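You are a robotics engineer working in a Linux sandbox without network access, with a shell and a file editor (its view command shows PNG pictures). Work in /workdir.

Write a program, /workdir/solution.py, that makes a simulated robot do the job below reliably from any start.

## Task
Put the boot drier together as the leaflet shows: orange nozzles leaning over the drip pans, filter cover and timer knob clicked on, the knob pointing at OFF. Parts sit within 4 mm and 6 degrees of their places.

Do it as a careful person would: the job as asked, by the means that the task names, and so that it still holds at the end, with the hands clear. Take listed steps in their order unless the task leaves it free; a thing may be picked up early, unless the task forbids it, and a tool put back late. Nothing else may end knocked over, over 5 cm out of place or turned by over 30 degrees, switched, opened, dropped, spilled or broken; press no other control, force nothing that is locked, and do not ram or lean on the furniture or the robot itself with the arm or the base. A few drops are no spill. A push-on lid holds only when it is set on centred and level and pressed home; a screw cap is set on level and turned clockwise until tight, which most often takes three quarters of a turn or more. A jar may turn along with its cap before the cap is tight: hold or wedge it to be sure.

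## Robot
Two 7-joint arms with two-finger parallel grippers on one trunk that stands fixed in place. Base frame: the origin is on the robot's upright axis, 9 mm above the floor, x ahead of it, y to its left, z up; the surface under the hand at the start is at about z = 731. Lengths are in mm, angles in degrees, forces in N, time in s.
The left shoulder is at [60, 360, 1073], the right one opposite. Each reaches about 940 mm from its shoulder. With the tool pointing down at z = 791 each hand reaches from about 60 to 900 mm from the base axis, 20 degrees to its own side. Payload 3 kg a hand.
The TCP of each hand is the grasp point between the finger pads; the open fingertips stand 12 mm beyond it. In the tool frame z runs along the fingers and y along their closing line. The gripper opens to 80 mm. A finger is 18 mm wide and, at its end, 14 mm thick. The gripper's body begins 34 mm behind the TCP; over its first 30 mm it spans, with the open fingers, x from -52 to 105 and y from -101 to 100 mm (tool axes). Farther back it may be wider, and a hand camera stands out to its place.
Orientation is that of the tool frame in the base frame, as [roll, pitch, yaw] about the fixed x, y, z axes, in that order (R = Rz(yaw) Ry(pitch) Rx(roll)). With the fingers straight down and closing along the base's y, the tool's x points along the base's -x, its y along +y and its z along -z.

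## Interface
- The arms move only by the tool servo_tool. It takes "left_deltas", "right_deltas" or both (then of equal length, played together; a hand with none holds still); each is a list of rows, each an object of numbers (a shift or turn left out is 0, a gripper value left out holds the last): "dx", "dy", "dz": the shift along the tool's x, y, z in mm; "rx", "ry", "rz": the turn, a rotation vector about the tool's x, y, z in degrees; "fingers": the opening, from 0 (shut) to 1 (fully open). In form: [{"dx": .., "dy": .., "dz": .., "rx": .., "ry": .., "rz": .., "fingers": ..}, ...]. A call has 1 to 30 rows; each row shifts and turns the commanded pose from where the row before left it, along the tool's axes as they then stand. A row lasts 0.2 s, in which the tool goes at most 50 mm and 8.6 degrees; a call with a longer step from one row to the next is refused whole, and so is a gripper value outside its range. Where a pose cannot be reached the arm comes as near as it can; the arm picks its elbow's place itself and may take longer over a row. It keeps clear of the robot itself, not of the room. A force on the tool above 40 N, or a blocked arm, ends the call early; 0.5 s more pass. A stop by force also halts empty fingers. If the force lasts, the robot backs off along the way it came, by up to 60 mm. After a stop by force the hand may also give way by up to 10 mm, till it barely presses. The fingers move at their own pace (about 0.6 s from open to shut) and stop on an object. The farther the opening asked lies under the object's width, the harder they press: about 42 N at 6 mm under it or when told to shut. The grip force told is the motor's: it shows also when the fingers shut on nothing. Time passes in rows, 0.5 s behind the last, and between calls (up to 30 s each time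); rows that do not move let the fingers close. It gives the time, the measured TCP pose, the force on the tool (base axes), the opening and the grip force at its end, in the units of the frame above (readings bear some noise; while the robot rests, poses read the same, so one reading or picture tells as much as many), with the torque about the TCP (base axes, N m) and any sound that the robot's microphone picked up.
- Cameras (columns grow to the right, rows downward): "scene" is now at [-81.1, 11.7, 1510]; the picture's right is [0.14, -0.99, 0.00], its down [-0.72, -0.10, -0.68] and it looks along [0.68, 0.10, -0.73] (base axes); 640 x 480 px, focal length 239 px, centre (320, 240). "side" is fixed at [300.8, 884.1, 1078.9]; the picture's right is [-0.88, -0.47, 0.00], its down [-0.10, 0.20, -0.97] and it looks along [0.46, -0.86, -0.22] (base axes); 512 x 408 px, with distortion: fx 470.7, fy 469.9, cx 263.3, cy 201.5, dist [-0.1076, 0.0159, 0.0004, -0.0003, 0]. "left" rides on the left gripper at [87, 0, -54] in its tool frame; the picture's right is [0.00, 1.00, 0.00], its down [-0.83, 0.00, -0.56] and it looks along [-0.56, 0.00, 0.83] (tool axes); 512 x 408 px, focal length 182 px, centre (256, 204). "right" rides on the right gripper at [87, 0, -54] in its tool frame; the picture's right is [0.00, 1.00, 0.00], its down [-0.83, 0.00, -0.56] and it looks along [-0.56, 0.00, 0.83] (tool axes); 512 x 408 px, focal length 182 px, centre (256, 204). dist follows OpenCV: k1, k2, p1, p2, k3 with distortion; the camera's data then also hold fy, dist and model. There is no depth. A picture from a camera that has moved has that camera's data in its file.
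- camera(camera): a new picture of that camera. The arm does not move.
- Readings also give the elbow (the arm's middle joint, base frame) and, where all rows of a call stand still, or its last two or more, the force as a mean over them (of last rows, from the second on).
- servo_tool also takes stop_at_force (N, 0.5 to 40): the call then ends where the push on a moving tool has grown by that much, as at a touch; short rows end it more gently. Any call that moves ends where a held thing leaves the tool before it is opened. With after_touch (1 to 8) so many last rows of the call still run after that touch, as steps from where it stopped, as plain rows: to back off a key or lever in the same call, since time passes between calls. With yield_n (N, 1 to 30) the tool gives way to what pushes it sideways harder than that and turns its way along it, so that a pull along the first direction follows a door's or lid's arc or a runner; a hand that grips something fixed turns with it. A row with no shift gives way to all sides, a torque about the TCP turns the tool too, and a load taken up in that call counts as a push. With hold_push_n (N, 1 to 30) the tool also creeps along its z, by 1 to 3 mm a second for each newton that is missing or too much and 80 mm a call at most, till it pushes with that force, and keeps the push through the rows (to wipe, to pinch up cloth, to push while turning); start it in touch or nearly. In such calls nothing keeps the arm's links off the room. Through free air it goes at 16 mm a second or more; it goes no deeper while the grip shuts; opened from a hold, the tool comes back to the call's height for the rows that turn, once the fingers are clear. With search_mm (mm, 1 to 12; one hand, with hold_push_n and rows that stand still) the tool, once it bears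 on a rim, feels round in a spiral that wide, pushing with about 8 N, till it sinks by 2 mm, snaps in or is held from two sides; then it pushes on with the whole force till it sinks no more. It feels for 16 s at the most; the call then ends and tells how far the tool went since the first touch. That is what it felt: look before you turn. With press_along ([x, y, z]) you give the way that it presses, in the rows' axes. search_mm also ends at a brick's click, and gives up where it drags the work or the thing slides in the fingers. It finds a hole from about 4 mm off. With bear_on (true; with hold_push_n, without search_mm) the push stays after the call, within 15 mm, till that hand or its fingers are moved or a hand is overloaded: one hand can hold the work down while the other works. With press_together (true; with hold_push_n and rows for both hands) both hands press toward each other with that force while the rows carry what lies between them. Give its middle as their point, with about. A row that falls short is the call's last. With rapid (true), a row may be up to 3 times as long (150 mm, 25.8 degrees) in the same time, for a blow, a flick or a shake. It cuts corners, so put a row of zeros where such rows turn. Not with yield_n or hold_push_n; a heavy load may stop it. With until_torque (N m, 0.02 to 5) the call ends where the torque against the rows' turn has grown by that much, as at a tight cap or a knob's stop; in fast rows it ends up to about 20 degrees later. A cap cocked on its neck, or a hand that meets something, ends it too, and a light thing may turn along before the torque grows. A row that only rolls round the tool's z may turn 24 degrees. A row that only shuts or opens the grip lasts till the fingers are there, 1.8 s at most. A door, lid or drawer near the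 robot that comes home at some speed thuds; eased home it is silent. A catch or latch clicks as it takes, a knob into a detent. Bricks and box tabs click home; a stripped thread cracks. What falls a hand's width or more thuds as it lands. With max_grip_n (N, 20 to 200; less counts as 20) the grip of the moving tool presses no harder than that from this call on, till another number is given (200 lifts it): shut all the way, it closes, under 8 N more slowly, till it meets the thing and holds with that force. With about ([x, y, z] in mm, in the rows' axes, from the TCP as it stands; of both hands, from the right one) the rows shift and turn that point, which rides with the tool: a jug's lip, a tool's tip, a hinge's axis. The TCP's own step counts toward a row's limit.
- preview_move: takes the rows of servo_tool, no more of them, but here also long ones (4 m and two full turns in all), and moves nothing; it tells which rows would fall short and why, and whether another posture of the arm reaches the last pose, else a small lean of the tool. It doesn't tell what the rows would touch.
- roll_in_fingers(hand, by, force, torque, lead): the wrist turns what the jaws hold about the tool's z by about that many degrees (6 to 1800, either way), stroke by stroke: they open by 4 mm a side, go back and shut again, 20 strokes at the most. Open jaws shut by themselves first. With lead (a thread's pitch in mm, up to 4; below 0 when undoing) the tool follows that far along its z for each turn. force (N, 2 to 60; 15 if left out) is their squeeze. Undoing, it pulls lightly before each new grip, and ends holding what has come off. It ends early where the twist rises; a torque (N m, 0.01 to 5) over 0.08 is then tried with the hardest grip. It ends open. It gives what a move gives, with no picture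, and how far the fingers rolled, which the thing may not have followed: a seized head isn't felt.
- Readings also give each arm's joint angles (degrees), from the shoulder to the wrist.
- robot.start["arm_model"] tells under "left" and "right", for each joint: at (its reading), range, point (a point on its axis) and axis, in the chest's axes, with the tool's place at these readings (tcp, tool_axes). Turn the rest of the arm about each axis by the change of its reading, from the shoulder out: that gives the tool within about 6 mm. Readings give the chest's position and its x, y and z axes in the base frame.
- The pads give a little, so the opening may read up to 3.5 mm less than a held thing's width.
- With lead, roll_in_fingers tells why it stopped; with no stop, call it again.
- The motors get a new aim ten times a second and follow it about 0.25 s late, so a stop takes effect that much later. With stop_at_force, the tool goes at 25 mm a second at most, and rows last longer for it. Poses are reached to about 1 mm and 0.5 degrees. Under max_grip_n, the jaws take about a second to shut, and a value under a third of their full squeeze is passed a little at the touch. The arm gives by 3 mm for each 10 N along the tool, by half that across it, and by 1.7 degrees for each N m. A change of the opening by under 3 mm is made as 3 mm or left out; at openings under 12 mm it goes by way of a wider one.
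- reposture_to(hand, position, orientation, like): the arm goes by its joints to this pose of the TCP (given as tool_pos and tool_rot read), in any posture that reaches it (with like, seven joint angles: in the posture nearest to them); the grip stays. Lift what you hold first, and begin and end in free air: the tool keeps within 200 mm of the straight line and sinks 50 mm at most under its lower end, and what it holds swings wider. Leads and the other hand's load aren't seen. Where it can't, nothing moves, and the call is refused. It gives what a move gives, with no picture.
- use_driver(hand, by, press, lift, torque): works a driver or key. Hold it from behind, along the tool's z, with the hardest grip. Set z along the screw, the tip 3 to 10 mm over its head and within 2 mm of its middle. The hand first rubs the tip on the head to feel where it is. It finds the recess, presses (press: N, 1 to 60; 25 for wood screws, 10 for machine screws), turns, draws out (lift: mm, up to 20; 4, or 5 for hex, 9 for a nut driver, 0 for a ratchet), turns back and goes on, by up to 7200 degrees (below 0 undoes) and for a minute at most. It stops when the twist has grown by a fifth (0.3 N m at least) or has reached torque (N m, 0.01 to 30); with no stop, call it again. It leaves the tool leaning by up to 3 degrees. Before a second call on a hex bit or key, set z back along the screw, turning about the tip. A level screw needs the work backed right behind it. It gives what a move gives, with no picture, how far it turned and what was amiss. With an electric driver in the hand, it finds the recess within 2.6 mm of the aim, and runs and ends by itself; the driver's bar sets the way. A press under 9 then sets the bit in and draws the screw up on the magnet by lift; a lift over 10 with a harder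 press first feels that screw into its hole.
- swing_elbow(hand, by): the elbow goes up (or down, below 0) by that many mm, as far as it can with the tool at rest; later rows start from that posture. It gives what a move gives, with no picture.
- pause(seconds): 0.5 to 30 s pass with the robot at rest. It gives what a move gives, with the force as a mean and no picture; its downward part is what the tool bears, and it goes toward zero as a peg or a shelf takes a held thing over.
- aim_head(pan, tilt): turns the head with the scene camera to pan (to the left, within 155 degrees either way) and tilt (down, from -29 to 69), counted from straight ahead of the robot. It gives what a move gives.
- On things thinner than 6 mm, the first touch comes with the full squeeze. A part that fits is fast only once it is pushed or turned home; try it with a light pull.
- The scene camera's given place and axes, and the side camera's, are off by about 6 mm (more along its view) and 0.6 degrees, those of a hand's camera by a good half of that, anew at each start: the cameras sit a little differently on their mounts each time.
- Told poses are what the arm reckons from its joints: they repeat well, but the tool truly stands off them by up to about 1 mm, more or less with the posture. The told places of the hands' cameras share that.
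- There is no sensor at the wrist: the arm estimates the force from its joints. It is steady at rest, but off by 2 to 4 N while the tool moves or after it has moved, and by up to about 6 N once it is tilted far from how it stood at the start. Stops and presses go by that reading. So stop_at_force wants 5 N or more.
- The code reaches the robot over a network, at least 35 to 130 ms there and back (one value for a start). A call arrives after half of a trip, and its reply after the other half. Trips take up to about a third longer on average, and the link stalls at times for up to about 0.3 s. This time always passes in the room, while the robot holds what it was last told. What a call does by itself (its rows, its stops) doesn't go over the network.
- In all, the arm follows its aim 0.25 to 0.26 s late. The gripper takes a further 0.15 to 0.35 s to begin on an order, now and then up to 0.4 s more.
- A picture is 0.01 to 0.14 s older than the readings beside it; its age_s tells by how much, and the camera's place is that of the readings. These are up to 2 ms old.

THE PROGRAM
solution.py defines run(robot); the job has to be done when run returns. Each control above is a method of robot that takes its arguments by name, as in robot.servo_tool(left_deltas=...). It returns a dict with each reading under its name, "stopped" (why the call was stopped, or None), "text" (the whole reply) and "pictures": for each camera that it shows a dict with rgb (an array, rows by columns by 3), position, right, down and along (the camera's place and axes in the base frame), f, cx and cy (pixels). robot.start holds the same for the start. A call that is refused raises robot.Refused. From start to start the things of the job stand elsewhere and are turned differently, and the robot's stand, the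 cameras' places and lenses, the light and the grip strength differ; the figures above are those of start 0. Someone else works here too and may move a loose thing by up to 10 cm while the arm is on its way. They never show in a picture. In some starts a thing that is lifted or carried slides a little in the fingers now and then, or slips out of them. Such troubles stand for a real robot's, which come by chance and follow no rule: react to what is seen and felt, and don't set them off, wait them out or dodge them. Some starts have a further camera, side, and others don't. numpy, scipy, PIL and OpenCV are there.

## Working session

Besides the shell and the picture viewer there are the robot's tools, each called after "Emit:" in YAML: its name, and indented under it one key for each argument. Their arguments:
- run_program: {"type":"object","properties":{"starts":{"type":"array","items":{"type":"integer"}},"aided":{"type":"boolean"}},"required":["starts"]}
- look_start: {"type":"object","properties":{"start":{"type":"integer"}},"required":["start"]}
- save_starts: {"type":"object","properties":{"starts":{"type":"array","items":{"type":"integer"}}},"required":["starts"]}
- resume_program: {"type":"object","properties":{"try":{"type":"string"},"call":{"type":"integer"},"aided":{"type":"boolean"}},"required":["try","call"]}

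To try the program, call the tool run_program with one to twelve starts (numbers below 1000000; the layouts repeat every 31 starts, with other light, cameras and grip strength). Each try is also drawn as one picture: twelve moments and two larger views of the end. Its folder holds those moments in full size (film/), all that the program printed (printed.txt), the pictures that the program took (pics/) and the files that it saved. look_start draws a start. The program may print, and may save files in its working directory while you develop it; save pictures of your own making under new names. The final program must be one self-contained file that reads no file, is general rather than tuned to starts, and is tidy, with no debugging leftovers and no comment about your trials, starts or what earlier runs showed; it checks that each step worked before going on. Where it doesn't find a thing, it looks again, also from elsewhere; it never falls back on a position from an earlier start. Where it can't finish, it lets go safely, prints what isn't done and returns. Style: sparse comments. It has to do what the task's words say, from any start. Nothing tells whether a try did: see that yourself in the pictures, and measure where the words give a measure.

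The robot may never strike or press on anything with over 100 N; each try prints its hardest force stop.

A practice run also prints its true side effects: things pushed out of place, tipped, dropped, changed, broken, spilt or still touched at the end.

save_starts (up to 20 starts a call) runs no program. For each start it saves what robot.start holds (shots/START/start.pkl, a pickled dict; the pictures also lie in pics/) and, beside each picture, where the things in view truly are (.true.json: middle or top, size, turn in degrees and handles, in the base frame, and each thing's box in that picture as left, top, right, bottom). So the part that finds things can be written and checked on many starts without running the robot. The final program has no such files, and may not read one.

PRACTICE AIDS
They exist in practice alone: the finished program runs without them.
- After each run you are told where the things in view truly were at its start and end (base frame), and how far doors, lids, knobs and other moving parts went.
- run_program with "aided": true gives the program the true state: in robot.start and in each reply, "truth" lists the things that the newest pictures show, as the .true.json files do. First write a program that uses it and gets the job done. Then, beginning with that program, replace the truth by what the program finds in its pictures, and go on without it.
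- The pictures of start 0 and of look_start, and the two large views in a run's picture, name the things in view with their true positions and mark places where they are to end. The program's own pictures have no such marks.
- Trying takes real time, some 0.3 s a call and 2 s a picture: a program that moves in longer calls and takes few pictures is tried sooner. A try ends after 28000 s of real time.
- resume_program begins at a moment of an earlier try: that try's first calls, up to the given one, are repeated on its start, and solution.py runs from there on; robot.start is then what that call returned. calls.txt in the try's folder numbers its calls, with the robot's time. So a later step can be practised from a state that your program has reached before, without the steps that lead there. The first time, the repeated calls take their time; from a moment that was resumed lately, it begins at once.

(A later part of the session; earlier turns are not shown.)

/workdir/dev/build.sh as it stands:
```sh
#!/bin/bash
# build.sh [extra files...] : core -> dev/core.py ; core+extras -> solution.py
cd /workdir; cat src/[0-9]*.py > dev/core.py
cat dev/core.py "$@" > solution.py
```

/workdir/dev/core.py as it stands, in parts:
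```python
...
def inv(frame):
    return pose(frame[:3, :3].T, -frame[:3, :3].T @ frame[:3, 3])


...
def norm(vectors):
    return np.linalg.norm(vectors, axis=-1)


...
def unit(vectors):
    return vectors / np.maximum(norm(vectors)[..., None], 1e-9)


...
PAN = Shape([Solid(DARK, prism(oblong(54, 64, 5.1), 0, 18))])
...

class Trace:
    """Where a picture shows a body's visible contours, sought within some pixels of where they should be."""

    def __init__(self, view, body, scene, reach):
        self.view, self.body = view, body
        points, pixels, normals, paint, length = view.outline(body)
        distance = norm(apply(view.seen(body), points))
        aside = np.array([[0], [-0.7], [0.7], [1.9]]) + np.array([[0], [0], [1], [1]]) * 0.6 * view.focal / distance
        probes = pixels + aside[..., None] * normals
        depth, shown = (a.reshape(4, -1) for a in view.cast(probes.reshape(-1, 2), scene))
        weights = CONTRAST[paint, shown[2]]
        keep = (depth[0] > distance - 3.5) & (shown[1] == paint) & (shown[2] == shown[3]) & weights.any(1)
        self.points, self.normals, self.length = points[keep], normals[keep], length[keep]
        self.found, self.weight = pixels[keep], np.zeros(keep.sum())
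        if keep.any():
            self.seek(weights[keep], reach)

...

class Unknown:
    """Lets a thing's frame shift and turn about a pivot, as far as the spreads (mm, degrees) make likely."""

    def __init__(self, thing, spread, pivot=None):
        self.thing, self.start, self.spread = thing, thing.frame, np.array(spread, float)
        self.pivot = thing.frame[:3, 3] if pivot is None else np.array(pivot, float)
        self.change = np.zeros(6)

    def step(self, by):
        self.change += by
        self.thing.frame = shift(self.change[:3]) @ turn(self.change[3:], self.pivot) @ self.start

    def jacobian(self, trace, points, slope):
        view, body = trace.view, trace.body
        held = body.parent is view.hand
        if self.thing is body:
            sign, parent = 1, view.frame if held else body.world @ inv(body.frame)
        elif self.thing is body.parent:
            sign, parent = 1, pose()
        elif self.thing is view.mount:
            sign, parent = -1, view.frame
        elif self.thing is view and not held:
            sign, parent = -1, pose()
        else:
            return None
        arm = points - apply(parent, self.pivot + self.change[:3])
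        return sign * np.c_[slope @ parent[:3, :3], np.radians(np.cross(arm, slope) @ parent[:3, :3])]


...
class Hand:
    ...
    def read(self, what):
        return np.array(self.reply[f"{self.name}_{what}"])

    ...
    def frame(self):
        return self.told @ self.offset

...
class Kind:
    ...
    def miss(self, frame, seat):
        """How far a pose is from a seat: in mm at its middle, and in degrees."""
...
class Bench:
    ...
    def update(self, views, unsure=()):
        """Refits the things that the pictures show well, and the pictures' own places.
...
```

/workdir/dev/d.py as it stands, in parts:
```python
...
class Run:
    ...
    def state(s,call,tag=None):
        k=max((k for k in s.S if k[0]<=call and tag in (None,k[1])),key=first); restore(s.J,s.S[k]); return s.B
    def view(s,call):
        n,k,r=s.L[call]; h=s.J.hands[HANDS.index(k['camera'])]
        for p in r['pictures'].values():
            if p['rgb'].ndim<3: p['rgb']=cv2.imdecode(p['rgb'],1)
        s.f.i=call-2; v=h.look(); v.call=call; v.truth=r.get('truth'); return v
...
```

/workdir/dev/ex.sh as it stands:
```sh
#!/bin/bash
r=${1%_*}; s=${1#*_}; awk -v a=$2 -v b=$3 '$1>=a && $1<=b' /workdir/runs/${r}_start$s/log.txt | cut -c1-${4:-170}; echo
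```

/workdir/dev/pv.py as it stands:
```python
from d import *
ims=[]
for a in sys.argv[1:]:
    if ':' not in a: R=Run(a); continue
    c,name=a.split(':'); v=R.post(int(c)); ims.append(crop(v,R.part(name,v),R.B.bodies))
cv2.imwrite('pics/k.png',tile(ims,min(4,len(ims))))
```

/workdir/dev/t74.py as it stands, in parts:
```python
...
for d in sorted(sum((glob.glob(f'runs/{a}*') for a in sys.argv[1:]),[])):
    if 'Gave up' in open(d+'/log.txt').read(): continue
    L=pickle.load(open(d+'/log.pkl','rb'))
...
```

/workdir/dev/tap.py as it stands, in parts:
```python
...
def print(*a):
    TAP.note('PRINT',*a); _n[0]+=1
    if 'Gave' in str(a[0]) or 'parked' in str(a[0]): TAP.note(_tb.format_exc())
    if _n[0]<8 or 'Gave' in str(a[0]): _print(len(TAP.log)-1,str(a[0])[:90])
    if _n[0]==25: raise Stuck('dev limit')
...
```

```bash
cd /workdir && cat dev/t75.py | head -60; cat dev/snap.py | head -60; ls runs | tail -15
```

```text
from d import *
ims=[]
for d in sorted(glob.glob('runs/03[5-7]*'))[:36]:
    R=Run(d); best=None
    for (c,tag) in R.S:
        if tag!='post' or 2 not in R.S[c,tag]['clicked']: continue
        S=R.S[c,tag]; r=R.L[c][2]; cam=list(r['pictures'].values())[0]['position']; k=apply(S['unit'],(40,-46,60)); a=inv(S['unit'])[:3,:3]@(cam-k)
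        if any(p[2] in HANDS for p in S['parts']) or not any(p[0]==2 and p[3] is not None for p in S['parts']): continue
        sc=norm(a)+2*norm(a[:2]-(0,30))
        if best is None or sc<best[0]: best=sc,c
    if not best: continue
    v=R.post(best[1]); g=block(np.linspace(45,-35,140),np.linspace(-40,40,140),[DECK])[:,[1,0,2]]+(40,-46,0)
    im=sample(v.rgb,v.pixels(apply(v.seen(R.B.unit),g)).reshape(140,140,2)); ims.append(np.clip(im[:,:,::-1]*1.2,0,255).astype(np.uint8))
cv2.imwrite('pics/k.png',tile(ims,9))
def snapshot(J):
    B=J.bench
    return dict(height=B.height,unit=B.unit.frame,leaflet=B.leaflet.frame,ground=B.ground,seats=[(KINDS.index(s.kind),s.frame) for s in B.seats],
      parts=[(KINDS.index(p.kind),p.frame,'u' if p.parent is B.unit else p.parent.name if p.parent else None,B.seats.index(p.seat) if p.seat else None) for p in B.parts],
      clues=list(B.clues),clicked=[KINDS.index(k) for k in B.clicked],hand=J.hand.name,mounts=[h.mount.frame for h in J.hands],offsets=[h.offset for h in J.hands])
def restore(J,S):
    B=J.bench; H={h.name:h for h in J.hands}; B.height=S['height']; B.unit=Part(BASE,S['unit']); B.leaflet=Body(LEAFLET,S['leaflet']); B.ground=S['ground']
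    B.seats=[Part(KINDS[k],min(KINDS[k].seats,key=lambda s:abs(s-f).sum()),B.unit) for k,f in S['seats']]; B.parts=[]; J.load=None
    for k,f,par,seat in S['parts']:
        p=Part(KINDS[k],f,B.unit if par=='u' else H.get(par)); p.seat=None if seat is None else B.seats[seat]; B.parts.append(p)
        if par in H: J.load=p
    B.clues=list(S['clues']); B.clicked={KINDS[k] for k in S['clicked']}; J.hand=H[S['hand']]
    for h,m,o in zip(J.hands,S['mounts'],S['offsets']): h.mount.frame=m; h.offset=o
038_start405
038_start406
038_start407
039_start408
039_start409
039_start410
039_start411
039_start412
039_start413
039_start414
039_start415
039_start416
039_start417
039_start418
039_start419
```

```bash
cd /workdir && cat dev/d.py | head -70; grep -n "def " src/70_job.py src/50_bench.py | cut -c1-130
```

```text
import sys; sys.path.insert(0,'/workdir/dev')
from core import *
import core
from util import tile
import pickle,time,glob,types
np.set_printoptions(precision=2,suppress=True,linewidth=190)
SH={'drier unit':UNIT,'boot duct':BOOT_DUCT,'glove duct':GLOVE_DUCT,'boot nozzle':NOZZLE,'glove paddle':PADDLE,'drip pan':PAN,'air filter':FILTER,'cedar block':CEDAR,'filter cover':COVER,'timer knob':KNOB,'leaflet':LEAFLET}
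NM={id(v):k for k,v in SH.items()}
def tbody(t):
    sh=SH[t['name']]; b=Body(sh,shift([*t['centre'][:2],t['foot_top_z'][0]])@turn(Z*t['yaw'])@shift(-sh.centre*[1,1,0])); b.name=t['name']; return b
def readlog(d):
    L=pickle.load(open(d+'/log.pkl','rb'))
    for n,k,r in L:
        for p in r['pictures'].values(): p['rgb']=cv2.imdecode(p['rgb'],1)
    return L
class Fake:
    Refused=type('Refused',(Exception,),{})
    def __init__(s,L): s.L=L; s.start=L[0][2]; s.i=0
    def __getattr__(s,name):
        def call(**kw):
            s.i+=1
            assert s.L[s.i][0]==name,(s.i,name,s.L[s.i][0])
            return s.L[s.i][2]
        return call
def load(d):
    L=readlog(d); f=Fake(L); hands={h:Hand(f,h) for h in HANDS}; views=[]; th={}
    for i,(n,k,r) in enumerate(L):
        if len(views)<8:
            for t in r.get('truth') or []:
                if t['name'] in SH: th[t['name'],tuple(t['centre'])]=t
        if n=='camera': f.i=i-2; v=hands[k['camera']].look(); v.call=i; v.truth=r.get('truth'); views.append(v)
    return [tbody(t) for t in th.values()],list(hands.values()),views
def draw(view,bodies,scene,k=3,crop=None,pad=8):
    im=cv2.resize(np.clip(view.rgb[:,:,::-1],0,255).astype(np.uint8),None,fx=k,fy=k,interpolation=cv2.INTER_CUBIC)
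    for b in bodies:
        pts,px,n,_,_=view.outline(b)
        if not len(px): continue
        vis=view.cast(px,scene)[0]>norm(apply(view.seen(b),pts))-3
        for q in px[vis]: cv2.circle(im,tuple(((q+.5)*k*16-8).astype(int)),14,(0,255,0),-1,cv2.LINE_AA,4)
    if crop is not None:
        px=view.pixels(apply(view.seen(crop),crop.shape.corners)); a=np.maximum(px.min(0)-pad,0)*k; b=(px.max(0)+pad)*k
        im=im[int(a[1]):int(b[1]),int(a[0]):int(b[0])]
    return im[::-1,::-1].copy()
exec(open('/workdir/dev/snap.py').read())
class Run:
    def __init__(s,d):
        s.d=d=d if '/' in d else 'runs/%s_start%s'%tuple(d.split('_')); s.L=pickle.load(open(d+'/log.pkl','rb')); s.S=pickle.load(open(d+'/states.pkl','rb')); s.f=Fake(s.L); s.J=Job(s.f); s.B=s.J.bench
    def state(s,call,tag=None):
        k=max((k for k in s.S if k[0]<=call and tag in (None,k[1])),key=first); restore(s.J,s.S[k]); return s.B
    def view(s,call):
        n,k,r=s.L[call]; h=s.J.hands[HANDS.index(k['camera'])]
        for p in r['pictures'].values():
            if p['rgb'].ndim<3: p['rgb']=cv2.imdecode(p['rgb'],1)
        s.f.i=call-2; v=h.look(); v.call=call; v.truth=r.get('truth'); return v
    def views(s,a,b): return [s.view(i) for i in range(a,min(b+1,len(s.L))) if s.L[i][0]=='camera']
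    def post(s,call):
        v=s.view(call); s.state(call,'post'); v.frame=v.hand.frame; return v
    def part(s,name,v): return min([b for b in s.B.parts+[s.B.unit] if name in b.kind.name],key=lambda b:norm(b.centre-v.frame[:3,3]))
def crop(v,b,scene,size=330,pad=10,marks=True):
    px=v.pixels(apply(v.seen(b),b.shape.corners)); c=(px.min(0)+px.max(0))/2; h=(px.max(0)-px.min(0)).max()/2+pad; k=size/2/h
    M=np.array([[-k,0,size/2+k*c[0]],[0,-k,size/2+k*c[1]]]); im=cv2.warpAffine(np.clip(v.rgb[:,:,::-1],0,255).astype(np.uint8),M,(size,size),flags=cv2.INTER_CUBIC); P=lambda q:tuple((M@np.r_[q,1]).round().astype(int))
    if marks:
        for q in v.outline(b)[1]: cv2.circle(im,P(q),1,(0,255,0),-1)
        t=Trace(v,b,scene,2)
        for q,w,l in zip(t.found,t.weight,t.length): cv2.circle(im,P(q),2,(255,0,0) if w>l/3 else (0,0,255),-1)
    return im
src/70_job.py:15:    def __init__(self, robot):
src/70_job.py:22:    def work(self):
src/70_job.py:40:    def use(self, hand):
src/70_job.py:45:    def move(self, *frames, **options):
src/70_job.py:58:    def rise(self):
src/70_job.py:61:    def feel(self, *frames, **options):
src/70_job.py:67:    def check_hold(self):
src/70_job.py:74:    def travel(self, goal, opening=None):
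src/70_job.py:96:    def overview(self, swivel=0):
src/70_job.py:105:    def look_round(self, place, count=4):
src/70_job.py:125:    def follow_clues(self):
src/70_job.py:134:    def find_missing(self):
src/70_job.py:149:    def observe(self, part, unsure=False):
src/70_job.py:172:    def carry_out(self, move):
src/70_job.py:188:    def drag(self, move):
src/70_job.py:201:    def take(self, carry):
src/70_job.py:204:        def tool(up=0, back=0):
src/70_job.py:223:    def leave(self, carry, why):
src/70_job.py:229:    def back_off(self, back, up):
src/70_job.py:233:    def slide_unit(self, carry):
src/70_job.py:242:    def turn_knob(self, carry):
src/70_job.py:256:    def lift(self, carry):
src/70_job.py:271:    def check_load(self):
src/70_job.py:275:    def set_down(self, carry):
src/70_job.py:280:        def tool(up):
src/70_job.py:283:        def height():
src/70_job.py:309:    def check_placing(self, part, seating):
src/70_job.py:315:    def push_home(self, kind, height, search):
src/70_job.py:327:    def click_on(self, part):
src/70_job.py:343:    def let_go(self):
src/70_job.py:358:    def inspect(self):
src/70_job.py:373:def run(robot):
src/50_bench.py:7:def distances(points, bodies, reach):
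src/50_bench.py:27:    def __init__(self, height):
src/50_bench.py:33:    def bodies(self):
src/50_bench.py:37:    def loose(self):
src/50_bench.py:41:    def empty(self):
src/50_bench.py:45:    def missing(self):
src/50_bench.py:49:    def lacking(self):
src/50_bench.py:54:    def skyline(self):
src/50_bench.py:59:    def stack(self, seat):
src/50_bench.py:64:    def topmost(self, part):
src/50_bench.py:67:    def aim(self, target):
src/50_bench.py:74:    def lose(self, thing):
src/50_bench.py:80:    def refused_at(self, seat):
src/50_bench.py:87:    def confirms(self, thing, share):
src/50_bench.py:92:    def fast(self, part):
src/50_bench.py:95:    def on_spindle(self, part):
src/50_bench.py:99:    def seat_of(self, part):
src/50_bench.py:110:    def settle(self, part):
src/50_bench.py:117:    def floor(self, views):
src/50_bench.py:120:    def survey(self, views):
src/50_bench.py:146:    def leeway(self, thing, unsure):
src/50_bench.py:155:    def update(self, views, unsure=()):
src/50_bench.py:158:        def shown(thing):
src/50_bench.py:169:    def refine(self, views, things, unsure):
src/50_bench.py:176:    def retry(self, views, thing, start, share, unsure):
src/50_bench.py:187:    def refit_slid(self, views, part, before, likeness):
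src/50_bench.py:208:    def find_unit(self, views, frames, share):
src/50_bench.py:218:    def best_fit(self, views, body, spins, spread=ON_TABLE, reaches=(4, 2)):
src/50_bench.py:228:    def review(self, views, low, high):
src/50_bench.py:248:    def guesses(self, views, volume, kind, fallen):
src/50_bench.py:264:    def choose_top(self, part):
src/50_bench.py:272:    def seek(self, views, low, high, fallen=False):
```

```bash
cd /workdir && dev/ex.sh 038_398 183 200 200; dev/ex.sh 039_409 166 178 200
```

```text
184    see [-0.7 -0.2 -1.2] U72 pa88 ce91 kn78 bd90 no90 gd82 co86 ('held', [-0.3, -0.1, 0.0], [-0.0, 0.0, -0.0])
186    !  3 (right hand): it sank and bears again, or is held from two sides; the com [-4.0, -1.0, -4.3]
186    push 5.0 -> 0.5 True [0.4 0.1 0.1]
187    settle pa 0.0 0.0 True
190    see [-0.5 -0.2 -1.1] U76 pa92 ce86 bd95 kn91 bd94 no83 gd76 co91
190    settle pa 3.0 0.7 False
190 PRINT the drip pan doesn't sit as it should

167    push 4.3 -> -1.2 True [-3.1 -3.7 10.5]
168    settle pa 0.0 0.0 True
172    see [ 1.6 -0.4 -0.2] U89 pa80 pa89 gp87 ce86 co81 no91 kn91
172    settle pa 4.7 0.8 False
172 PRINT the drip pan doesn't sit as it should
```

```bash
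cd /workdir && sed -n 85,207p src/50_bench.py
```

```text
            part.loosen()

    def confirms(self, thing, share):
        """Whether this share of its contour shows a thing to be there; less will do after false alarms."""
        alarms = sum(1 if norm(lost.centre - thing.centre) < 5 else 0.2 for lost in self.losses[thing.kind])
        return share > (0.6 if thing in self.loose else 0.45) * 0.75 ** alarms

    def fast(self, part):
        return part.seat and self.topmost(part).kind in self.clicked

    def on_spindle(self, part):
        return part.shape is KNOB and part.kind in self.clicked and \
            part.kind.miss(part.world, self.unit.frame @ part.kind.seats[0])[0] < 6

    def seat_of(self, part):
        """The empty seat in which a part sits."""
        kind = part.kind
        for seat in self.empty:
            if seat.kind is kind:
                away, turned = kind.miss(part.world, seat.world)
                centred = away < 6 if kind.clicks else away < 4 and kind.miss(part.world, self.aim(seat))[0] < 3
                if centred and turned < {KNOB: 2.8, COVER: 10}.get(part.shape, 4.5):
                    return seat
        return None

    def settle(self, part):
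        part.seat = self.seat_of(part) if part.kind in self.clicked or not part.kind.clicks else None
        if part.seat:
            part.attach(self.unit)
            part.frame = max(part.frame @ part.kind.likenesses, key=np.trace)
        return part.seat

    def floor(self, views):
        return Volume(views, (200, -800, self.height + 10), (1300, 950, self.height + 11), 4)

    def survey(self, views):
        mounts = list({view.mount: 0 for view in views})
        for mount in mounts:
            find_fingers([view for view in views if view.mount is mount])
        floor = self.floor(views)
        self.unit = self.best_fit(views, Part(BASE, shift(-10 * Z) @ floor.footprint(UNIT)), (0, 180),
                                  (FREE, FREE, 15, 0.1, 0.1, FREE), (8, 5, 3, 2))[1]
        self.seats = [seat for kind in KINDS for seat in
                      sorted((Part(kind, frame, self.unit) for frame in kind.seats), key=lambda seat: -seat.centre[0])]
        self.height = self.unit.frame[2, 3]
        floor.clear([self.unit])
        self.leaflet = Body(LEAFLET, floor.footprint(LEAFLET))
        self.leaflet.frame[2, 3] = self.height
        fit(views, [self.leaflet], [Unknown(self.leaflet, ON_TABLE)], self.bodies, (6, 3))
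        self.ground = floor.table_top()
        for _ in range(2):
            self.seek(views, *TABLE_SPAN)
            things = [self.unit] + self.parts
            unknowns = [Unknown(mount, (2, 2, 2, 0.4, 0.4, 0.4)) for mount in mounts]
            unknowns += [Unknown(thing, (FREE, FREE, 3, 0.05, 0.05, FREE)) for thing in things]
            traces = fit(views, things, unknowns, self.bodies, (3, 2))
            self.unit_lost = not self.confirms(self.unit, support(traces, self.unit)[0])
            self.height = np.median([thing.frame[2, 3] for thing in things])
            for thing in things:
                thing.frame[2, 3] = self.height

    def leeway(self, thing, unsure):
        if thing is self.unit:
            return Unknown(thing, np.multiply((1, 1, 0.001, 0.001, 0.001, 0.5), 10 if unsure else 1))
        if thing.parent and not thing.seat:
            return Unknown(thing, (1, 0.3, 0.08, 0.15, 0.04, 0.3), (0, 0, 0))
        spread = ((2, 2, 1, 1.5, 1.5, 3) if unsure else (0.5, 0.5, 0.1, 0.2, 0.2, 1) if thing.seat
                  else (1.5, 1.5, 0.05, 0.1, 0.1, 3) if thing.upright else (1.5, 1.5, 0.2, 0.5, 0.5, 3))
        return Unknown(thing, spread, apply(thing.frame, thing.shape.centre))

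    def update(self, views, unsure=()):
        """Refits the things that the pictures show well, and the pictures' own places.
        Gives the share of each such thing's contour that was found."""
        def shown(thing):
            near = [view for view in views if norm(thing.centre - view.camera[:3, 3]) < 330 + thing.shape.radius]
            length = sum(Trace(view, thing, self.bodies, 1).length.sum() for view in near)
            return length > (450 if thing is self.unit else 40)

        things = list(filter(shown, [self.unit] + self.parts))
        shares = self.refine(views, things, unsure)
        if shares.get(self.unit, 1) < 0.6 and self.find_unit(views, [self.unit.frame], shares[self.unit]):
            return self.refine(views, things, unsure)
        return shares

    def refine(self, views, things, unsure):
        unknowns = [self.leeway(thing, thing in unsure) for thing in things]
        traces = fit(views, things, unknowns + [Unknown(view, (1.5, 1.5, 1.5, 0.2, 0.2, 0.2)) for view in views],
                     self.bodies, (5, 3, 2, 1.5))
        return {thing: self.retry(views, thing, unknown.start, support(traces, thing)[0], thing in unsure)
                for thing, unknown in zip(things, unknowns)}

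    def retry(self, views, thing, start, share, unsure):
        """Tries a poor fit once more; that of the cover also a stripe to either side. Gives the best share."""
        found = [(share + 0.07, share, thing.frame)]
        aside = [thing.frame @ shift(by * X) for by in (-6, 6) if thing.shape is COVER and not thing.seat]
        for thing.frame in [start] + aside if share < (0.85 if aside else 0.7) else []:
            share = support(fit(views, [thing], [self.leeway(thing, unsure)], self.bodies, (3, 2, 1.5)), thing)[0]
            found.append((share, share, thing.frame))
        _, share, frame = max(found, key=first)
        thing.frame = frame if share >= 0.45 else start
        return share

    def refit_slid(self, views, part, before, likeness):
        """Fits a held part afresh in case it has slid in the fingers; gives the best share of contour found."""
        found = []
        for part.frame in (part.frame, before):
            share, usual = support(fit(views, [part], [self.leeway(part, False)], self.bodies, (2, 1.5)), part)
            found.append((share, part.frame))
        share, frame = max(found, key=first)
        found.append((max(share, likeness + 0.1) + 0.04, frame))
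        starts = block(range(-14, 15, 7), range(-24, 25, 12), range(-6, 19, 6))
        for count, start in enumerate(sorted(starts, key=lambda start: norm(start * (1, 0.6, 0.8)))):
            if count > 8 and max(found, key=first)[0] > 0.7:
                break
            part.frame = shift(start * (1, 0, 1)) @ turn(start * Y) @ before
            unknown = Unknown(part, (1.5, 0.3, 3, 0.3, 0.7, 0.5), (0, 0, 0))
            share, length = support(fit(views, [part], [unknown], self.bodies, (7, 4, 2, 1.5)), part)
            slid = part.frame @ inv(before)
            unlikely = norm(turn_of(slid)) / 100 + norm(slid[:3, 3]) / 200 + views[-1].share_of_table(part)
            found.append((share * min(1.1 * length / max(usual, 1), 1) - unlikely, part.frame))
        share, part.frame = max(found, key=first)
        return share
```

```bash
cd /workdir && sed -n 340,385p src/70_job.py; cat dev/tap.py | head -70 | cut -c1-220
```

```text
        self.back_off(0, 15)
        self.move(shift(20 * Z) @ hand.frame, opening=OPEN)

    def let_go(self):
        """Sets whatever is held down gently, in a free place if one can be reached."""
        hand, part = self.hand, self.load
        try:
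            for tool in self.planner.unloading(hand, part) if part else []:
                self.travel(tool)
        except Trouble as trouble:
            print(trouble)
        if self.load:
            self.load = None
            hand.go(shift((self.bench.height + 12 - hand.frame[2, 3]) * Z) @ hand.frame, step=4, stop_at_force=7)
            self.bench.lose(part)
            hand.grip(loose_opening(hand.opening))
            self.back_off(30, 20)

    def inspect(self):
        """Looks the whole drier over; parts that don't sit right count as lost."""
        bench = self.bench
        views = self.look_round(bench.unit.centre)
        shares = bench.update(views, bench.parts)
        for part in bench.parts[:]:
            if part.shape is KNOB:
                find_mark(views, part, bench.bodies)
            if not bench.fast(part) or part.kind.miss(part.frame, part.seat.frame)[1] > 7:
                part.loosen()
                if not (bench.confirms(part, shares.get(part, 1)) and bench.settle(part)):
                    bench.lose(part)
        return not bench.empty


def run(robot):
    job = Job(robot)
    try:
        job.work()
    except Exception as reason:
        print(f"Gave up: {reason}. Not in place:", ", ".join(seat.kind.name for seat in job.bench.empty) or "unknown")
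    try:
        job.let_go()
        job.travel(job.hand.rest)
    except Exception as reason:
        print(f"The hand isn't parked: {reason}")

import pickle as _pickle, time as _time, traceback as _tb
class Tap:
    """dev only: records every call"""
    def __init__(s, robot):
        s.r=robot; s.start=robot.start; s.Refused=robot.Refused; s.log=[]; s.add('start',{},robot.start); s.truth=robot.start.get('truth'); s.f=open('log.txt','w'); s.states={}
    def add(s,n,k,r):
        r=dict(r); r['pictures']={c:dict(p,rgb=cv2.imencode('.png',p['rgb'])[1]) for c,p in r.get('pictures',{}).items()}; s.log.append((n,k,r))
    def __getattr__(s, name):
        def call(**kw):
            r=getattr(s.r,name)(**kw); s.add(name,kw,r)
            if r.get('truth'): s.truth=r['truth']
            if r.get('heard') or (r['stopped'] and 'as much as was asked' not in r['stopped']): s.note('   !',r.get('heard',''),(r['stopped'] or '')[15:90],*[r[k] for k in r if 'first touch' in k])
            return r
        return call
    def note(s,*a): _print(len(s.log)-1,*a,file=s.f,flush=True)
    def save(s): _pickle.dump(s.log,open('log.pkl','wb')); _pickle.dump(s.states,open('states.pkl','wb'))
_print=print; TAP=None; JOB=None
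_n=[0]
def print(*a):
    TAP.note('PRINT',*a); _n[0]+=1
    if 'Gave' in str(a[0]) or 'parked' in str(a[0]): TAP.note(_tb.format_exc())
    if _n[0]<8 or 'Gave' in str(a[0]): _print(len(TAP.log)-1,str(a[0])[:90])
    if _n[0]==25: raise Stuck('dev limit')
def _wrap(cls,name,before=None,after=None):
    f=getattr(cls,name)
    def g(*a,**k):
        b=None
        try: b=before(*a,**k) if before else None
        except Exception as e: TAP.note('HOOK',name,e)
        r=f(*a,**k)
        try: after and after(r,b,*a,**k)
        except Exception as e: TAP.note('HOOK',name,e)
        return r
    setattr(cls,name,g)
AB={'air filter':'fi','filter cover':'co','timer knob':'kn','cedar block':'ce','drip pan':'pa','glove duct':'gd','glove paddle':'gp','boot duct':'bd','boot nozzle':'no','drier unit':'U'}
def _lean(f): return round(angle(-Z,f[:3,2]))
_wrap(Job,'carry_out',lambda j,c: TAP.note('DRAG',c.part.kind.name,c.part.centre.round(),c.by.round()) if isinstance(c,Drag) else c and TAP.note('CARRY',c.part.kind.name,c.hand.name,'cost %.0f'%c.cost,'w',c.width,c.openi
def _upd(r,b,B,views,*a,**k):
    held=[p for p in B.parts if p.parent and not p.seat]
    TAP.note('   see',*[(v.frame-f)[:3,3].round(1) for v,f in zip(views[:1],b[0])],' '.join('%s%d'%(AB[p.kind.name],100*s) for p,s in r.items()),*[('held',(p.frame-b[1][p])[:3,3].round(1).tolist(),turn_of(p.frame@inv(b[1
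_wrap(Bench,'update',lambda B,views,*a,**k:([v.frame for v in views],{p:p.frame for p in B.parts}),_upd)
_wrap(Job,'push_home',lambda j,k,h,s:h(),lambda r,b,j,k,h,s:TAP.note('   push %.1f -> %.1f'%(b,h()),r,j.hand.read('ft_force')))
_wrap(Hand,'grip',None,lambda r,b,h,o,**k: o==0 and TAP.note('   grip',h.opening,h.read('grasp_force'),h.read('ft_force')))
_wrap(Bench,'settle',lambda B,p:min([p.kind.miss(p.world,s.world) for s in B.seats if s.kind is p.kind]),lambda r,b,B,p:b[0]<20 and TAP.note('   settle',AB[p.kind.name],'%.1f %.1f'%b,bool(r)))
_wrap(Bench,'seek',lambda B,*a,**k:(B.parts[:],_time.time()),lambda r,b,B,*a,**k:k.get('fallen') and TAP.note('   FOUND',[(AB[p.kind.name],p.centre.round().tolist(),p.world[2,:3].round(2).tolist(),min([(round(norm(t['cen
_wrap(Bench,'refit_slid',None,lambda r,b,B,v,p,f,s:TAP.note('   SLID? %.2f -> %.2f'%(s,r),(p.frame@inv(f))[:3,3].round(1),turn_of(p.frame@inv(f)).round(1)))
def _st(tag): return lambda j,*a,**k:TAP.states.__setitem__((len(TAP.log)-1,tag),snapshot(j))
_wrap(Job,'observe',_st('pre'),lambda r,b,j,*a,**k:_st('post')(j))
_wrap(Job,'find_missing',_st('loop'),lambda r,b,j,*a,**k:_st('found')(j))
_sr=set_right_way_up
def set_right_way_up(views,p,sc):
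    f=p.frame; e=p.right_way_up; _sr(views,p,sc); e<np.inf and TAP.note('   WAYUP',AB[p.kind.name],p.frame is not f,p.world[2,2].round(2),round(e),round(p.right_way_up),[t['tilt'] for t in TAP.truth or [] if t['name']==p
_fm=find_mark
def find_mark(views,knob,scene):
    f=knob.frame; r=_fm(views,knob,scene); TAP.note('   mark %.2f %.1f'%(r,turn_of(inv(f)@knob.frame)[2]),'yaw %.1f'%heading(knob.world[:3,0]),[t['yaw'] for t in TAP.truth or [] if t['name']=='timer knob']); return r
_run=run
def run(robot):
    global TAP
    TAP=Tap(robot); np.set_printoptions(suppress=True,linewidth=200)
    try: _run(TAP)
    except Exception: TAP.note(_tb.format_exc()); _print(_tb.format_exc()[-600:])
    finally: TAP.save()
_wrap(Job,'click_on',None,lambda r,b,j,p:TAP.note('   click',j.hand.clicked))
```

```bash
cd /workdir && sed -n 149,171p src/70_job.py; sed -n 275,340p src/70_job.py
```

```text
    def observe(self, part, unsure=False):
        """Takes a picture and fits what it shows; True if the part is about where it should be."""
        hand, bench = self.hand, self.bench
        earlier, view = hand.view, hand.look()
        self.check_hold()
        before = part.frame
        glimpsed = {other: other.frame for other in bench.loose if norm((other.centre - part.centre)[:2]) > 90}
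        shares = bench.update([view], [part] if unsure else [])
        for other, frame in glimpsed.items():
            other.frame = frame
        if self.load in shares:
            likeness = view.likeness(earlier, part)
            self.steady = self.steady[-2:] + [view] if likeness > 0.35 else [view]
            if shares[part] < (0.72 if likeness > 0.35 else 0.85) or norm((part.frame - before)[:3, 3]) > 1.2:
                shares[part] = bench.refit_slid(self.steady, part, before, likeness)
        hand.offset = inv(hand.told) @ view.frame
        if part in bench.loose and shares.get(part, 1) > 0.45:
            read_marks([view], part, bench.bodies)
        for other in bench.loose:
            if other is not part and norm(other.centre - view.camera[:3, 3]) < 400 and view.share_of_table(other) > 0.5:
                bench.lose(other)
        return bench.confirms(part, shares.get(part, 1))

    def set_down(self, carry):
        hand, bench, part = self.hand, self.bench, self.load
        seating = carry.target in bench.seats
        depth = part.kind.depth if seating else 0

        def tool(up):
            return shift(up * Z) @ bench.aim(carry.target) @ inv(part.frame)

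        def height():
            return (hand.frame - tool(0))[2, 3]

        bench.tried.add(carry.target)
        self.travel(tool(depth + 40))
        self.check_load()
        for search in (3, 5, 8):
            self.feel(tool(depth + 9), step=10, stop_at_force=10)
            self.check_load()
            hand.heard = ""
            self.feel(tool(depth + 4), tool(-3), step=3, stop_at_force=7)
            if not seating or self.push_home(part.kind, height, search):
                break
            self.back_off(0, depth + 9 - min(height(), depth))
        else:
            bench.refused_at(carry.target)
            raise Trouble(f"the {part.kind.name} doesn't go in")
        hand.grip(loose_opening(carry.width))
        self.load, part.parent, part.frame = None, None, bench.aim(carry.target)
        bench.settle(part)
        self.back_off(carry.slide, 50)
        part.loosen()
        if seating and part.kind.clicks and self.observe(part, True):
            self.click_on(part)
        self.check_placing(part, seating)

    def check_placing(self, part, seating):
        bench = self.bench
        if not self.observe(part, seating) or (seating and not bench.settle(part) and not bench.on_spindle(part)):
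            bench.lose(part)
            raise Trouble(f"the {part.kind.name} doesn't sit as it should")

    def push_home(self, kind, height, search):
        """Feels the held part into its seat and presses it down, short of a catch; True if it got there."""
        hand, caught_at = self.hand, np.inf
        while (2.5 if caught_at == np.inf else 7) < height() < caught_at - 5:
            caught_at = height()
            hand.send([{}] * 3, hold_push_n=9, search_mm=search, press_along=hand.downward)
        for force, slack in ((15, 2), (29, 3.2)):
            if slack < height() < max(kind.depth - 2, 7) and not kind.clicks:
                hand.press(force)
        self.check_hold()
        return hand.clicked or -2.5 < height() < 3.3 + kind.depth / 7

    def click_on(self, part):
        """Presses on the middle of a part's top with the shut fingertips till it clicks."""
        hand = self.hand
        hand.grip(0)
        lowest = apply(hand.frame, (np.clip(-60 * hand.frame[2, 0], -9, 9), 0, 12))
        tool = shift(apply(part.world, part.shape.high * Z) - lowest) @ hand.frame
        if not hand.clicked:
            self.feel(shift(8 * Z) @ tool, shift(-3 * Z) @ tool, step=3, stop_at_force=7)
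        for force in (15, 25, 30):
            if not hand.clicked:
                hand.press(force)
        if hand.clicked:
            self.bench.clicked.add(part.kind)
        self.back_off(0, 15)
```

```bash
cd /workdir && export OMP_NUM_THREADS=1 && cat > dev/t76.py <<'E'
import re,sys
s=open('/workdir/dev/core.py').read()
from d import *
src=s[s.index('class Trace:'):s.index('class Unknown:')].replace('distance - 3.5','distance - TOL[0]')
core.TOL=[3.5]; exec(src,core.__dict__)
out={2:[],3.5:[]}
for d in sorted(glob.glob('runs/03[5-9]*')):
    calls=[int(l.split()[0]) for l in open(d+'/log.txt') if 'settle pa' in l and '0.0 0.0' not in l]
    R=Run(d)
    for c in calls:
        if R.L[c][0]!='camera' or (c,'post') not in R.S: continue
        row=[]
        for tol in out:
            core.TOL[0]=tol
            B=R.state(c-1,'pre'); v=R.view(c); ps=[p for p in B.loose if p.shape is PAN]
            if not ps: break
            p=min(ps,key=lambda p:norm(p.centre-v.frame[:3,3]))
            sh=B.update([v],[p]); m=min(p.kind.miss(p.world,s.world) for s in B.seats if s.kind is p.kind)
            out[tol].append(m[0]); row.append((round(m[0],1),round(sh.get(p,0),2),(inv(B.unit.frame)@p.world)[:3,3].round(1).tolist()))
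        if row and max(r[0] for r in row)>2.2: print(d[5:],c,row)
for t,o in out.items(): print(t,len(o),np.percentile(o,[50,90,97,100]))
E
time python dev/t76.py
```

```text
035_start354 186 [(np.float64(2.0), np.float64(0.95), [105.6, -39.9, 52.6]), (np.float64(2.3), np.float64(0.9), [106.2, -39.9, 52.5])]
035_start366 209 [(np.float64(2.3), np.float64(0.95), [-107.0, -38.0, 53.6]), (np.float64(2.3), np.float64(0.95), [-107.0, -38.0, 53.6])]
035_start370 170 [(np.float64(2.3), np.float64(0.91), [106.0, -40.0, 52.8]), (np.float64(2.3), np.float64(0.91), [106.1, -39.9, 52.6])]
036_start374 205 [(np.float64(2.7), np.float64(0.94), [-107.3, -37.4, 53.6]), (np.float64(2.7), np.float64(0.94), [-107.3, -37.4, 53.6])]
037_start390 231 [(np.float64(2.1), np.float64(0.82), [-107.0, -37.5, 52.6]), (np.float64(2.4), np.float64(0.81), [-107.3, -37.5, 52.6])]
037_start393 202 [(np.float64(2.3), np.float64(0.83), [-107.1, -37.4, 53.6]), (np.float64(2.3), np.float64(0.83), [-107.0, -37.4, 53.6])]
038_start398 190 [(np.float64(3.0), np.float64(0.91), [106.1, -40.7, 52.4]), (np.float64(3.0), np.float64(0.93), [106.1, -40.7, 52.4])]
038_start399 203 [(np.float64(2.8), np.float64(0.92), [-107.3, -38.5, 54.0]), (np.float64(2.8), np.float64(0.92), [-107.4, -38.5, 54.0])]
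039_start409 172 [(np.float64(4.8), np.float64(0.79), [-105.4, -33.2, 52.5]), (np.float64(4.7), np.float64(0.81), [-105.4, -33.3, 52.5])]
039_start411 199 [(np.float64(2.4), np.float64(0.87), [105.9, -40.1, 52.7]), (np.float64(2.5), np.float64(0.87), [106.2, -40.0, 52.7])]
039_start416 183 [(np.float64(2.0), np.float64(0.91), [105.4, -40.1, 52.5]), (np.float64(2.9), np.float64(0.92), [105.7, -40.8, 53.1])]
2 117 [1.43 2.09 2.56 4.82]
3.5 117 [1.42 2.2  2.74 4.72]
real	0m45.540s
user	0m41.567s
sys	0m1.892s
```

```bash
cd /workdir && export OMP_NUM_THREADS=1 && python dev/ev.py 039 | cut -c1-200 | head -30; dev/ex.sh 039_409 160 200 170; python dev/pv.py 039_409 172:pan
```

```text
039_start408 434 calls 778.8 s 17 carries 10 slid? 16 ['boot nozzle 2.7 z0.7 y0 t0', 'timer knob 0.4 z0.7 y0 t0']
      191 the drip pan isn't where it was
      381 the boot nozzle doesn't sit as it should
039_start409 431 calls 852.6 s 15 carries 17 slid? 16 ['timer knob 1.0 z0.7 y1 t0']
      172 the drip pan doesn't sit as it should
039_start410 470 calls 855.6 s 18 carries 17 slid? 16 ['timer knob 1.0 z0.7 y2 t0']
      192 the boot duct isn't where it was
039_start411 428 calls 830.2 s 15 carries 6 slid? 16 ['timer knob 0.8 z0.7 y0 t0']
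039_start412 393 calls 798.8 s 14 carries 13 slid? 16 ['timer knob 0.6 z0.7 y-2 t0']
039_start413 374 calls 675.3 s 15 carries 9 slid? 16 ['timer knob 0.5 z0.7 y0 t0']
      82 things have changed round the timer knob
039_start414 483 calls 886.9 s 19 carries 15 slid? 16 ['glove duct 0.6 z0.7 y1 t180', 'timer knob 0.2 z0.7 y-1 t0']
      88 things have changed round the timer knob
      96 the timer knob left the fingers
      228 the glove duct left the fingers
      244 the glove duct isn't where it was
039_start415 466 calls 912.6 s 17 carries 12 slid? 16 ['timer knob 0.0 z0.7 y0 t0']
039_start416 390 calls 733.8 s 14 carries 8 slid? 16 ['timer knob 0.5 z0.7 y1 t0']
039_start417 586 calls 1211.7 s 20 carries 18 slid? 16 ['timer knob 0.0 z0.7 y-1 t0']
      256 the glove duct is held across its corners
      409 the boot nozzle hangs askew
      448 the boot nozzle doesn't sit as it should
      477 the boot nozzle hangs askew
039_start418 630 calls 1356.7 s 21 carries 11 slid? 16 ['timer knob 0.5 z0.7 y-1 t0']
      89 things have changed round the timer knob
      137 the cedar block left the fingers
      210 the drip pan left the fingers
      342 the boot duct left the fingers
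      548 the boot nozzle is held across its corners
039_start419 409 calls 766.5 s 15 carries 5 slid? 16 ['timer knob 0.7 z1.7 y0 t0']
162    see [ 0.5 -0.3 -0. ] U90 pa79 pa85 gp96 ce89 co83 no83 kn87 ('held', [0.7, -0.0, -0.1], [-0.0, -0.0, 0.0])
165    see [ 0.1 -0.2 -0.3] U84 pa80 pa93 ce72 co74 no89 kn74 ('held', [-0.8, 0.0, 0.1], [0.0, 0.0, -0.1])
167    push 4.3 -> -1.2 True [-3.1 -3.7 10.5]
168    settle pa 0.0 0.0 True
172    see [ 1.6 -0.4 -0.2] U89 pa80 pa89 gp87 ce86 co81 no91 kn91
172    settle pa 4.7 0.8 False
172 PRINT the drip pan doesn't sit as it should
185    see [-0.6 -0.7 -0.3] U85 gp93 pa87 gp78 bd88 ce86 co85 no84 kn85
185    WAYUP pa False 1.0 5 76 [0]
185    settle pa 0.9 1.0 True
185    FOUND [('pa', [731.0, 154.0, 805.0], [0.0, -0.0, 1.0], (3, 0))] missing [] 1.7s
185    FOUND [] missing [] 0.0s
185    see [-0.1 -0.1  0.1] U85 gp93 pa87 gp78 bd88 ce86 co87 no85 kn85 pa92
185    FOUND [] missing [] 0.0s
185    see [-0. -0.  0.] U85 gp93 pa87 gp78 bd88 ce86 co87 no85 kn86 pa92
185 CARRY drip pan right cost 28 w 64 76.0 at [519. -11. 753.] lean 0 0 seat [ 0. -0. 21.]
191    see [-0.9 -0.3 -0.3] pa89
193    grip 63.1 29.0 [-1.1  1.5  1.3]
196    see [0. 0. 0.] pa85 ('held', [-0.1, -0.0, 0.1], [0.0, 0.0, 0.1])
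200    see [-0.3  0.2 -0.1] U65 pa90 gp82 ce96 co85 no83 ('held', [0.0, 0.0, 0.0], [0.0, 0.0, 0.0])
```

View /workdir/pics/k.png

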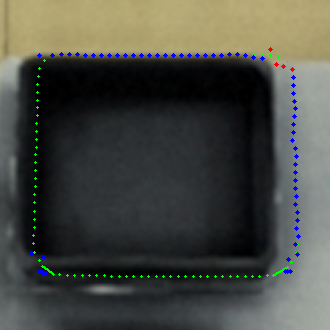

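```bash
cd /workdir && export OMP_NUM_THREADS=1 && dev/ex.sh 039_417 385 520 165 | grep -v WAYUP | head -70; python dev/pv.py 039_417 409:nozzle 448:nozzle 477:nozzle; cat dev/pv.py
```

```text
385    see [-0.1 -0.5 -0.7] pa98 co97 bd91 no86 ('held', [0.3, 0.3, 0.1], [-0.1, 0.0, 0.0])
389    see [ 0.1 -0.6 -0.6] pa95 co91 no90 bd90 ('held', [0.1, -0.0, 0.1], [-0.1, -0.0, -0.0])
392    see [-0.1 -0.1 -0.8] pa98 co89 no90 bd86 gp79 ('held', [0.0, 0.0, 0.1], [-0.0, -0.0, 0.0])
393    push 0.7 -> 0.7 True [-1.7  0.5  2.9]
394    settle bd 0.0 0.0 True
397    see [-0.5  0.  -0.5] pa96 co93 gp70 no88 bd83 bd91 gp84
397    settle bd 0.8 0.2 True
397 CARRY boot nozzle right cost 73 w 31 43.0 at [ 634. -411.  782.] lean 0 0 [ 480. -220.  782.] [ -0. -22.  71.]
400    see [-0.   0.6  0. ] no91
402    grip 30.2 35.4 [-0.3  2.3 -0.8]
405    see [0. 0. 0.] no82 ('held', [0.1, -0.2, -0.0], [0.2, 0.0, 0.2])
405    SLID? -0.02 -> 0.87 [ 0.1  0.1 -0. ] [0.3 0.  0.2]
409    see [0. 0. 0.] no7 ('held', [0.0, 0.0, 0.0], [0.0, 0.0, 0.0])
409    SLID? 0.04 -> 0.18 [0.7 0.1 0. ] [-0.  0. -0.]
409 PRINT the boot nozzle hangs askew
427    see [-0.1  0.2 -0.3] U53 pa91 co81 bd91 gp93 gd81
427    FOUND [('no', [419.0, -50.0, 759.0], [-0.0, -0.73, -0.68], (3, 133))] missing [] 2.1s
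427    FOUND [] missing [] 0.0s
427    see [0.6 0.4 0. ] U53 pa92 co81 bd91 gp93 gd84 no84
427    FOUND [] missing [] 0.0s
427    see [0.2 0.1 0.1] U53 pa92 co81 bd91 gp93 gd86 no84
427 CARRY boot nozzle right cost 36 w 31 43.0 at [419. -50. 760.] lean 43 60 [ 460. -140.  800.] [ -0. -29.  67.]
431    see [-0.5  0.1 -0.9] no82
433    grip 31.0 35.9 [0.4 2.  0.6]
436    see [0. 0. 0.] no78 ('held', [0.7, 0.8, -0.1], [-0.1, 0.0, 0.5])
436    SLID? 0.09 -> 0.83 [ 0.8  0.1 -0.1] [-0.1  0.   0.6]
440    see [0. 0. 0.] no66 ('held', [0.2, -0.5, 0.1], [0.0, -0.0, -0.4])
440    SLID? 0.33 -> 0.71 [0.2 0.  0.1] [ 0.1 -0.  -0.4]
443    see [0. 0. 0.] no68 ('held', [-0.2, 0.0, 0.0], [-0.0, -0.0, -0.0])
443    SLID? 0.64 -> 0.78 [-0.2  0.   0.1] [-0. -0. -0.]
448    see [-0.5 -0.5 -2.1] no17
448 PRINT the boot nozzle doesn't sit as it should
462    see [-1.   0.2 -0.5] U45 pa93 co88 ce81 bd93 gp90 gd85
462    FOUND [('no', [463.0, -142.0, 782.0], [0.0, -0.0, 1.0], (1, 0))] missing [] 2.0s
462    FOUND [] missing [] 0.0s
462    see [ 0.3 -0.2 -0.8] U43 pa90 co73 bd82 gp88 gd86 no80
462    FOUND [] missing [] 0.0s
462    see [ 0.1 -0.  -0.2] U43 pa91 co76 bd85 gp89 gd89 no80
462 CARRY boot nozzle left cost 66 w 31 43.0 at [788. 191. 782.] lean 0 0 [660. 200. 782.] [  0. -22.  71.]
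468    see [-1.3 -1.4 -0.8] gd93 co88 ce50 no86 bd83 gp93 gd79
470    grip 30.2 35.6 [1.3 0.5 0.5]
473    see [-0.7 -0.3  0.4] gd98 no66 gd79 ('held', [0.2, -0.4, -0.1], [0.1, 0.0, -0.4])
473    SLID? -0.02 -> 0.77 [ 1.2  0.  -0.7] [ 0.2 -0.7 -0.4]
477    see [0.5 0.5 0.7] gd83 ce64 no10 gd97 ('held', [0.0, 0.0, 0.0], [0.0, 0.0, 0.0])
477    SLID? -0.04 -> 0.15 [0. 0. 0.] [-0.  0.  0.]
477 PRINT the boot nozzle hangs askew
495    see [-0.5  0.4  0.2] U35 gd75 bd78 gp84 gd85
495    FOUND [('no', [594.0, 105.0, 758.0], [-0.0, 0.94, 0.34], (1, 70))] missing [] 2.1s
495    FOUND [] missing [] 0.0s

from d import *
ims=[]
for a in sys.argv[1:]:
    if ':' not in a: R=Run(a); continue
    c,name=a.split(':'); v=R.post(int(c)); ims.append(crop(v,R.part(name,v),R.B.bodies))
cv2.imwrite('pics/k.png',tile(ims,min(4,len(ims))))
```

View /workdir/pics/k.png

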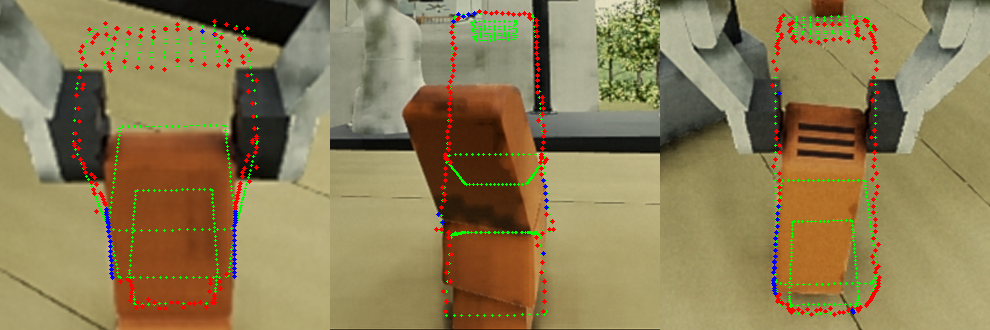

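```bash
cd /workdir && dev/build.sh && wc solution.py && python -m pyflakes solution.py 2>/dev/null | head; grep -n "#" solution.py | head -20; grep -n -i -E "truth|pickle|open\(|debug|trial|start [0-9]|TODO" solution.py | head; head -20 solution.py; python -c "
import time; t=time.time(); import solution; print('import', round(time.time()-t,1))"; cp solution.py old/solution_ctx10a.py
```

```text
  2026  11866 101646 solution.py
18:# ---------------------------------------------------------------- geometry
195:# ---------------------------------------------------------------- the kit and the hand
261:# ---------------------------------------------------------------- fitting shapes to pictures
264:BLEED = 0.54  # pixels by which bright areas spread into dark ones
535:# ---------------------------------------------------------------- finding things in pictures
708:# ---------------------------------------------------------------- the arms
847:# ---------------------------------------------------------------- the leaflet's steps
949:# ---------------------------------------------------------------- what stands on the table
1192:                break  # seated parts may be hidden by what is missing
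1243:# ---------------------------------------------------------------- choosing grasps and ways
1644:# ---------------------------------------------------------------- doing the job
1661:        self.steady = []  # pictures between which the load hasn't moved in the fingers
"""Assembles the boot drier: finds the parts by fitting their shapes to the hand cameras'
pictures, then picks, places and checks them in the leaflet's order."""
import collections
import functools
import itertools

import cv2
import numpy as np
from scipy import ndimage
from scipy.sparse.csgraph import dijkstra
from scipy.spatial import ConvexHull, cKDTree
from scipy.spatial.transform import Rotation

X, Y, Z = np.eye(3)
HANDS = ("left", "right")


# ---------------------------------------------------------------- geometry

def pose(rot=np.eye(3), at=(0, 0, 0)):
import 0.7
```

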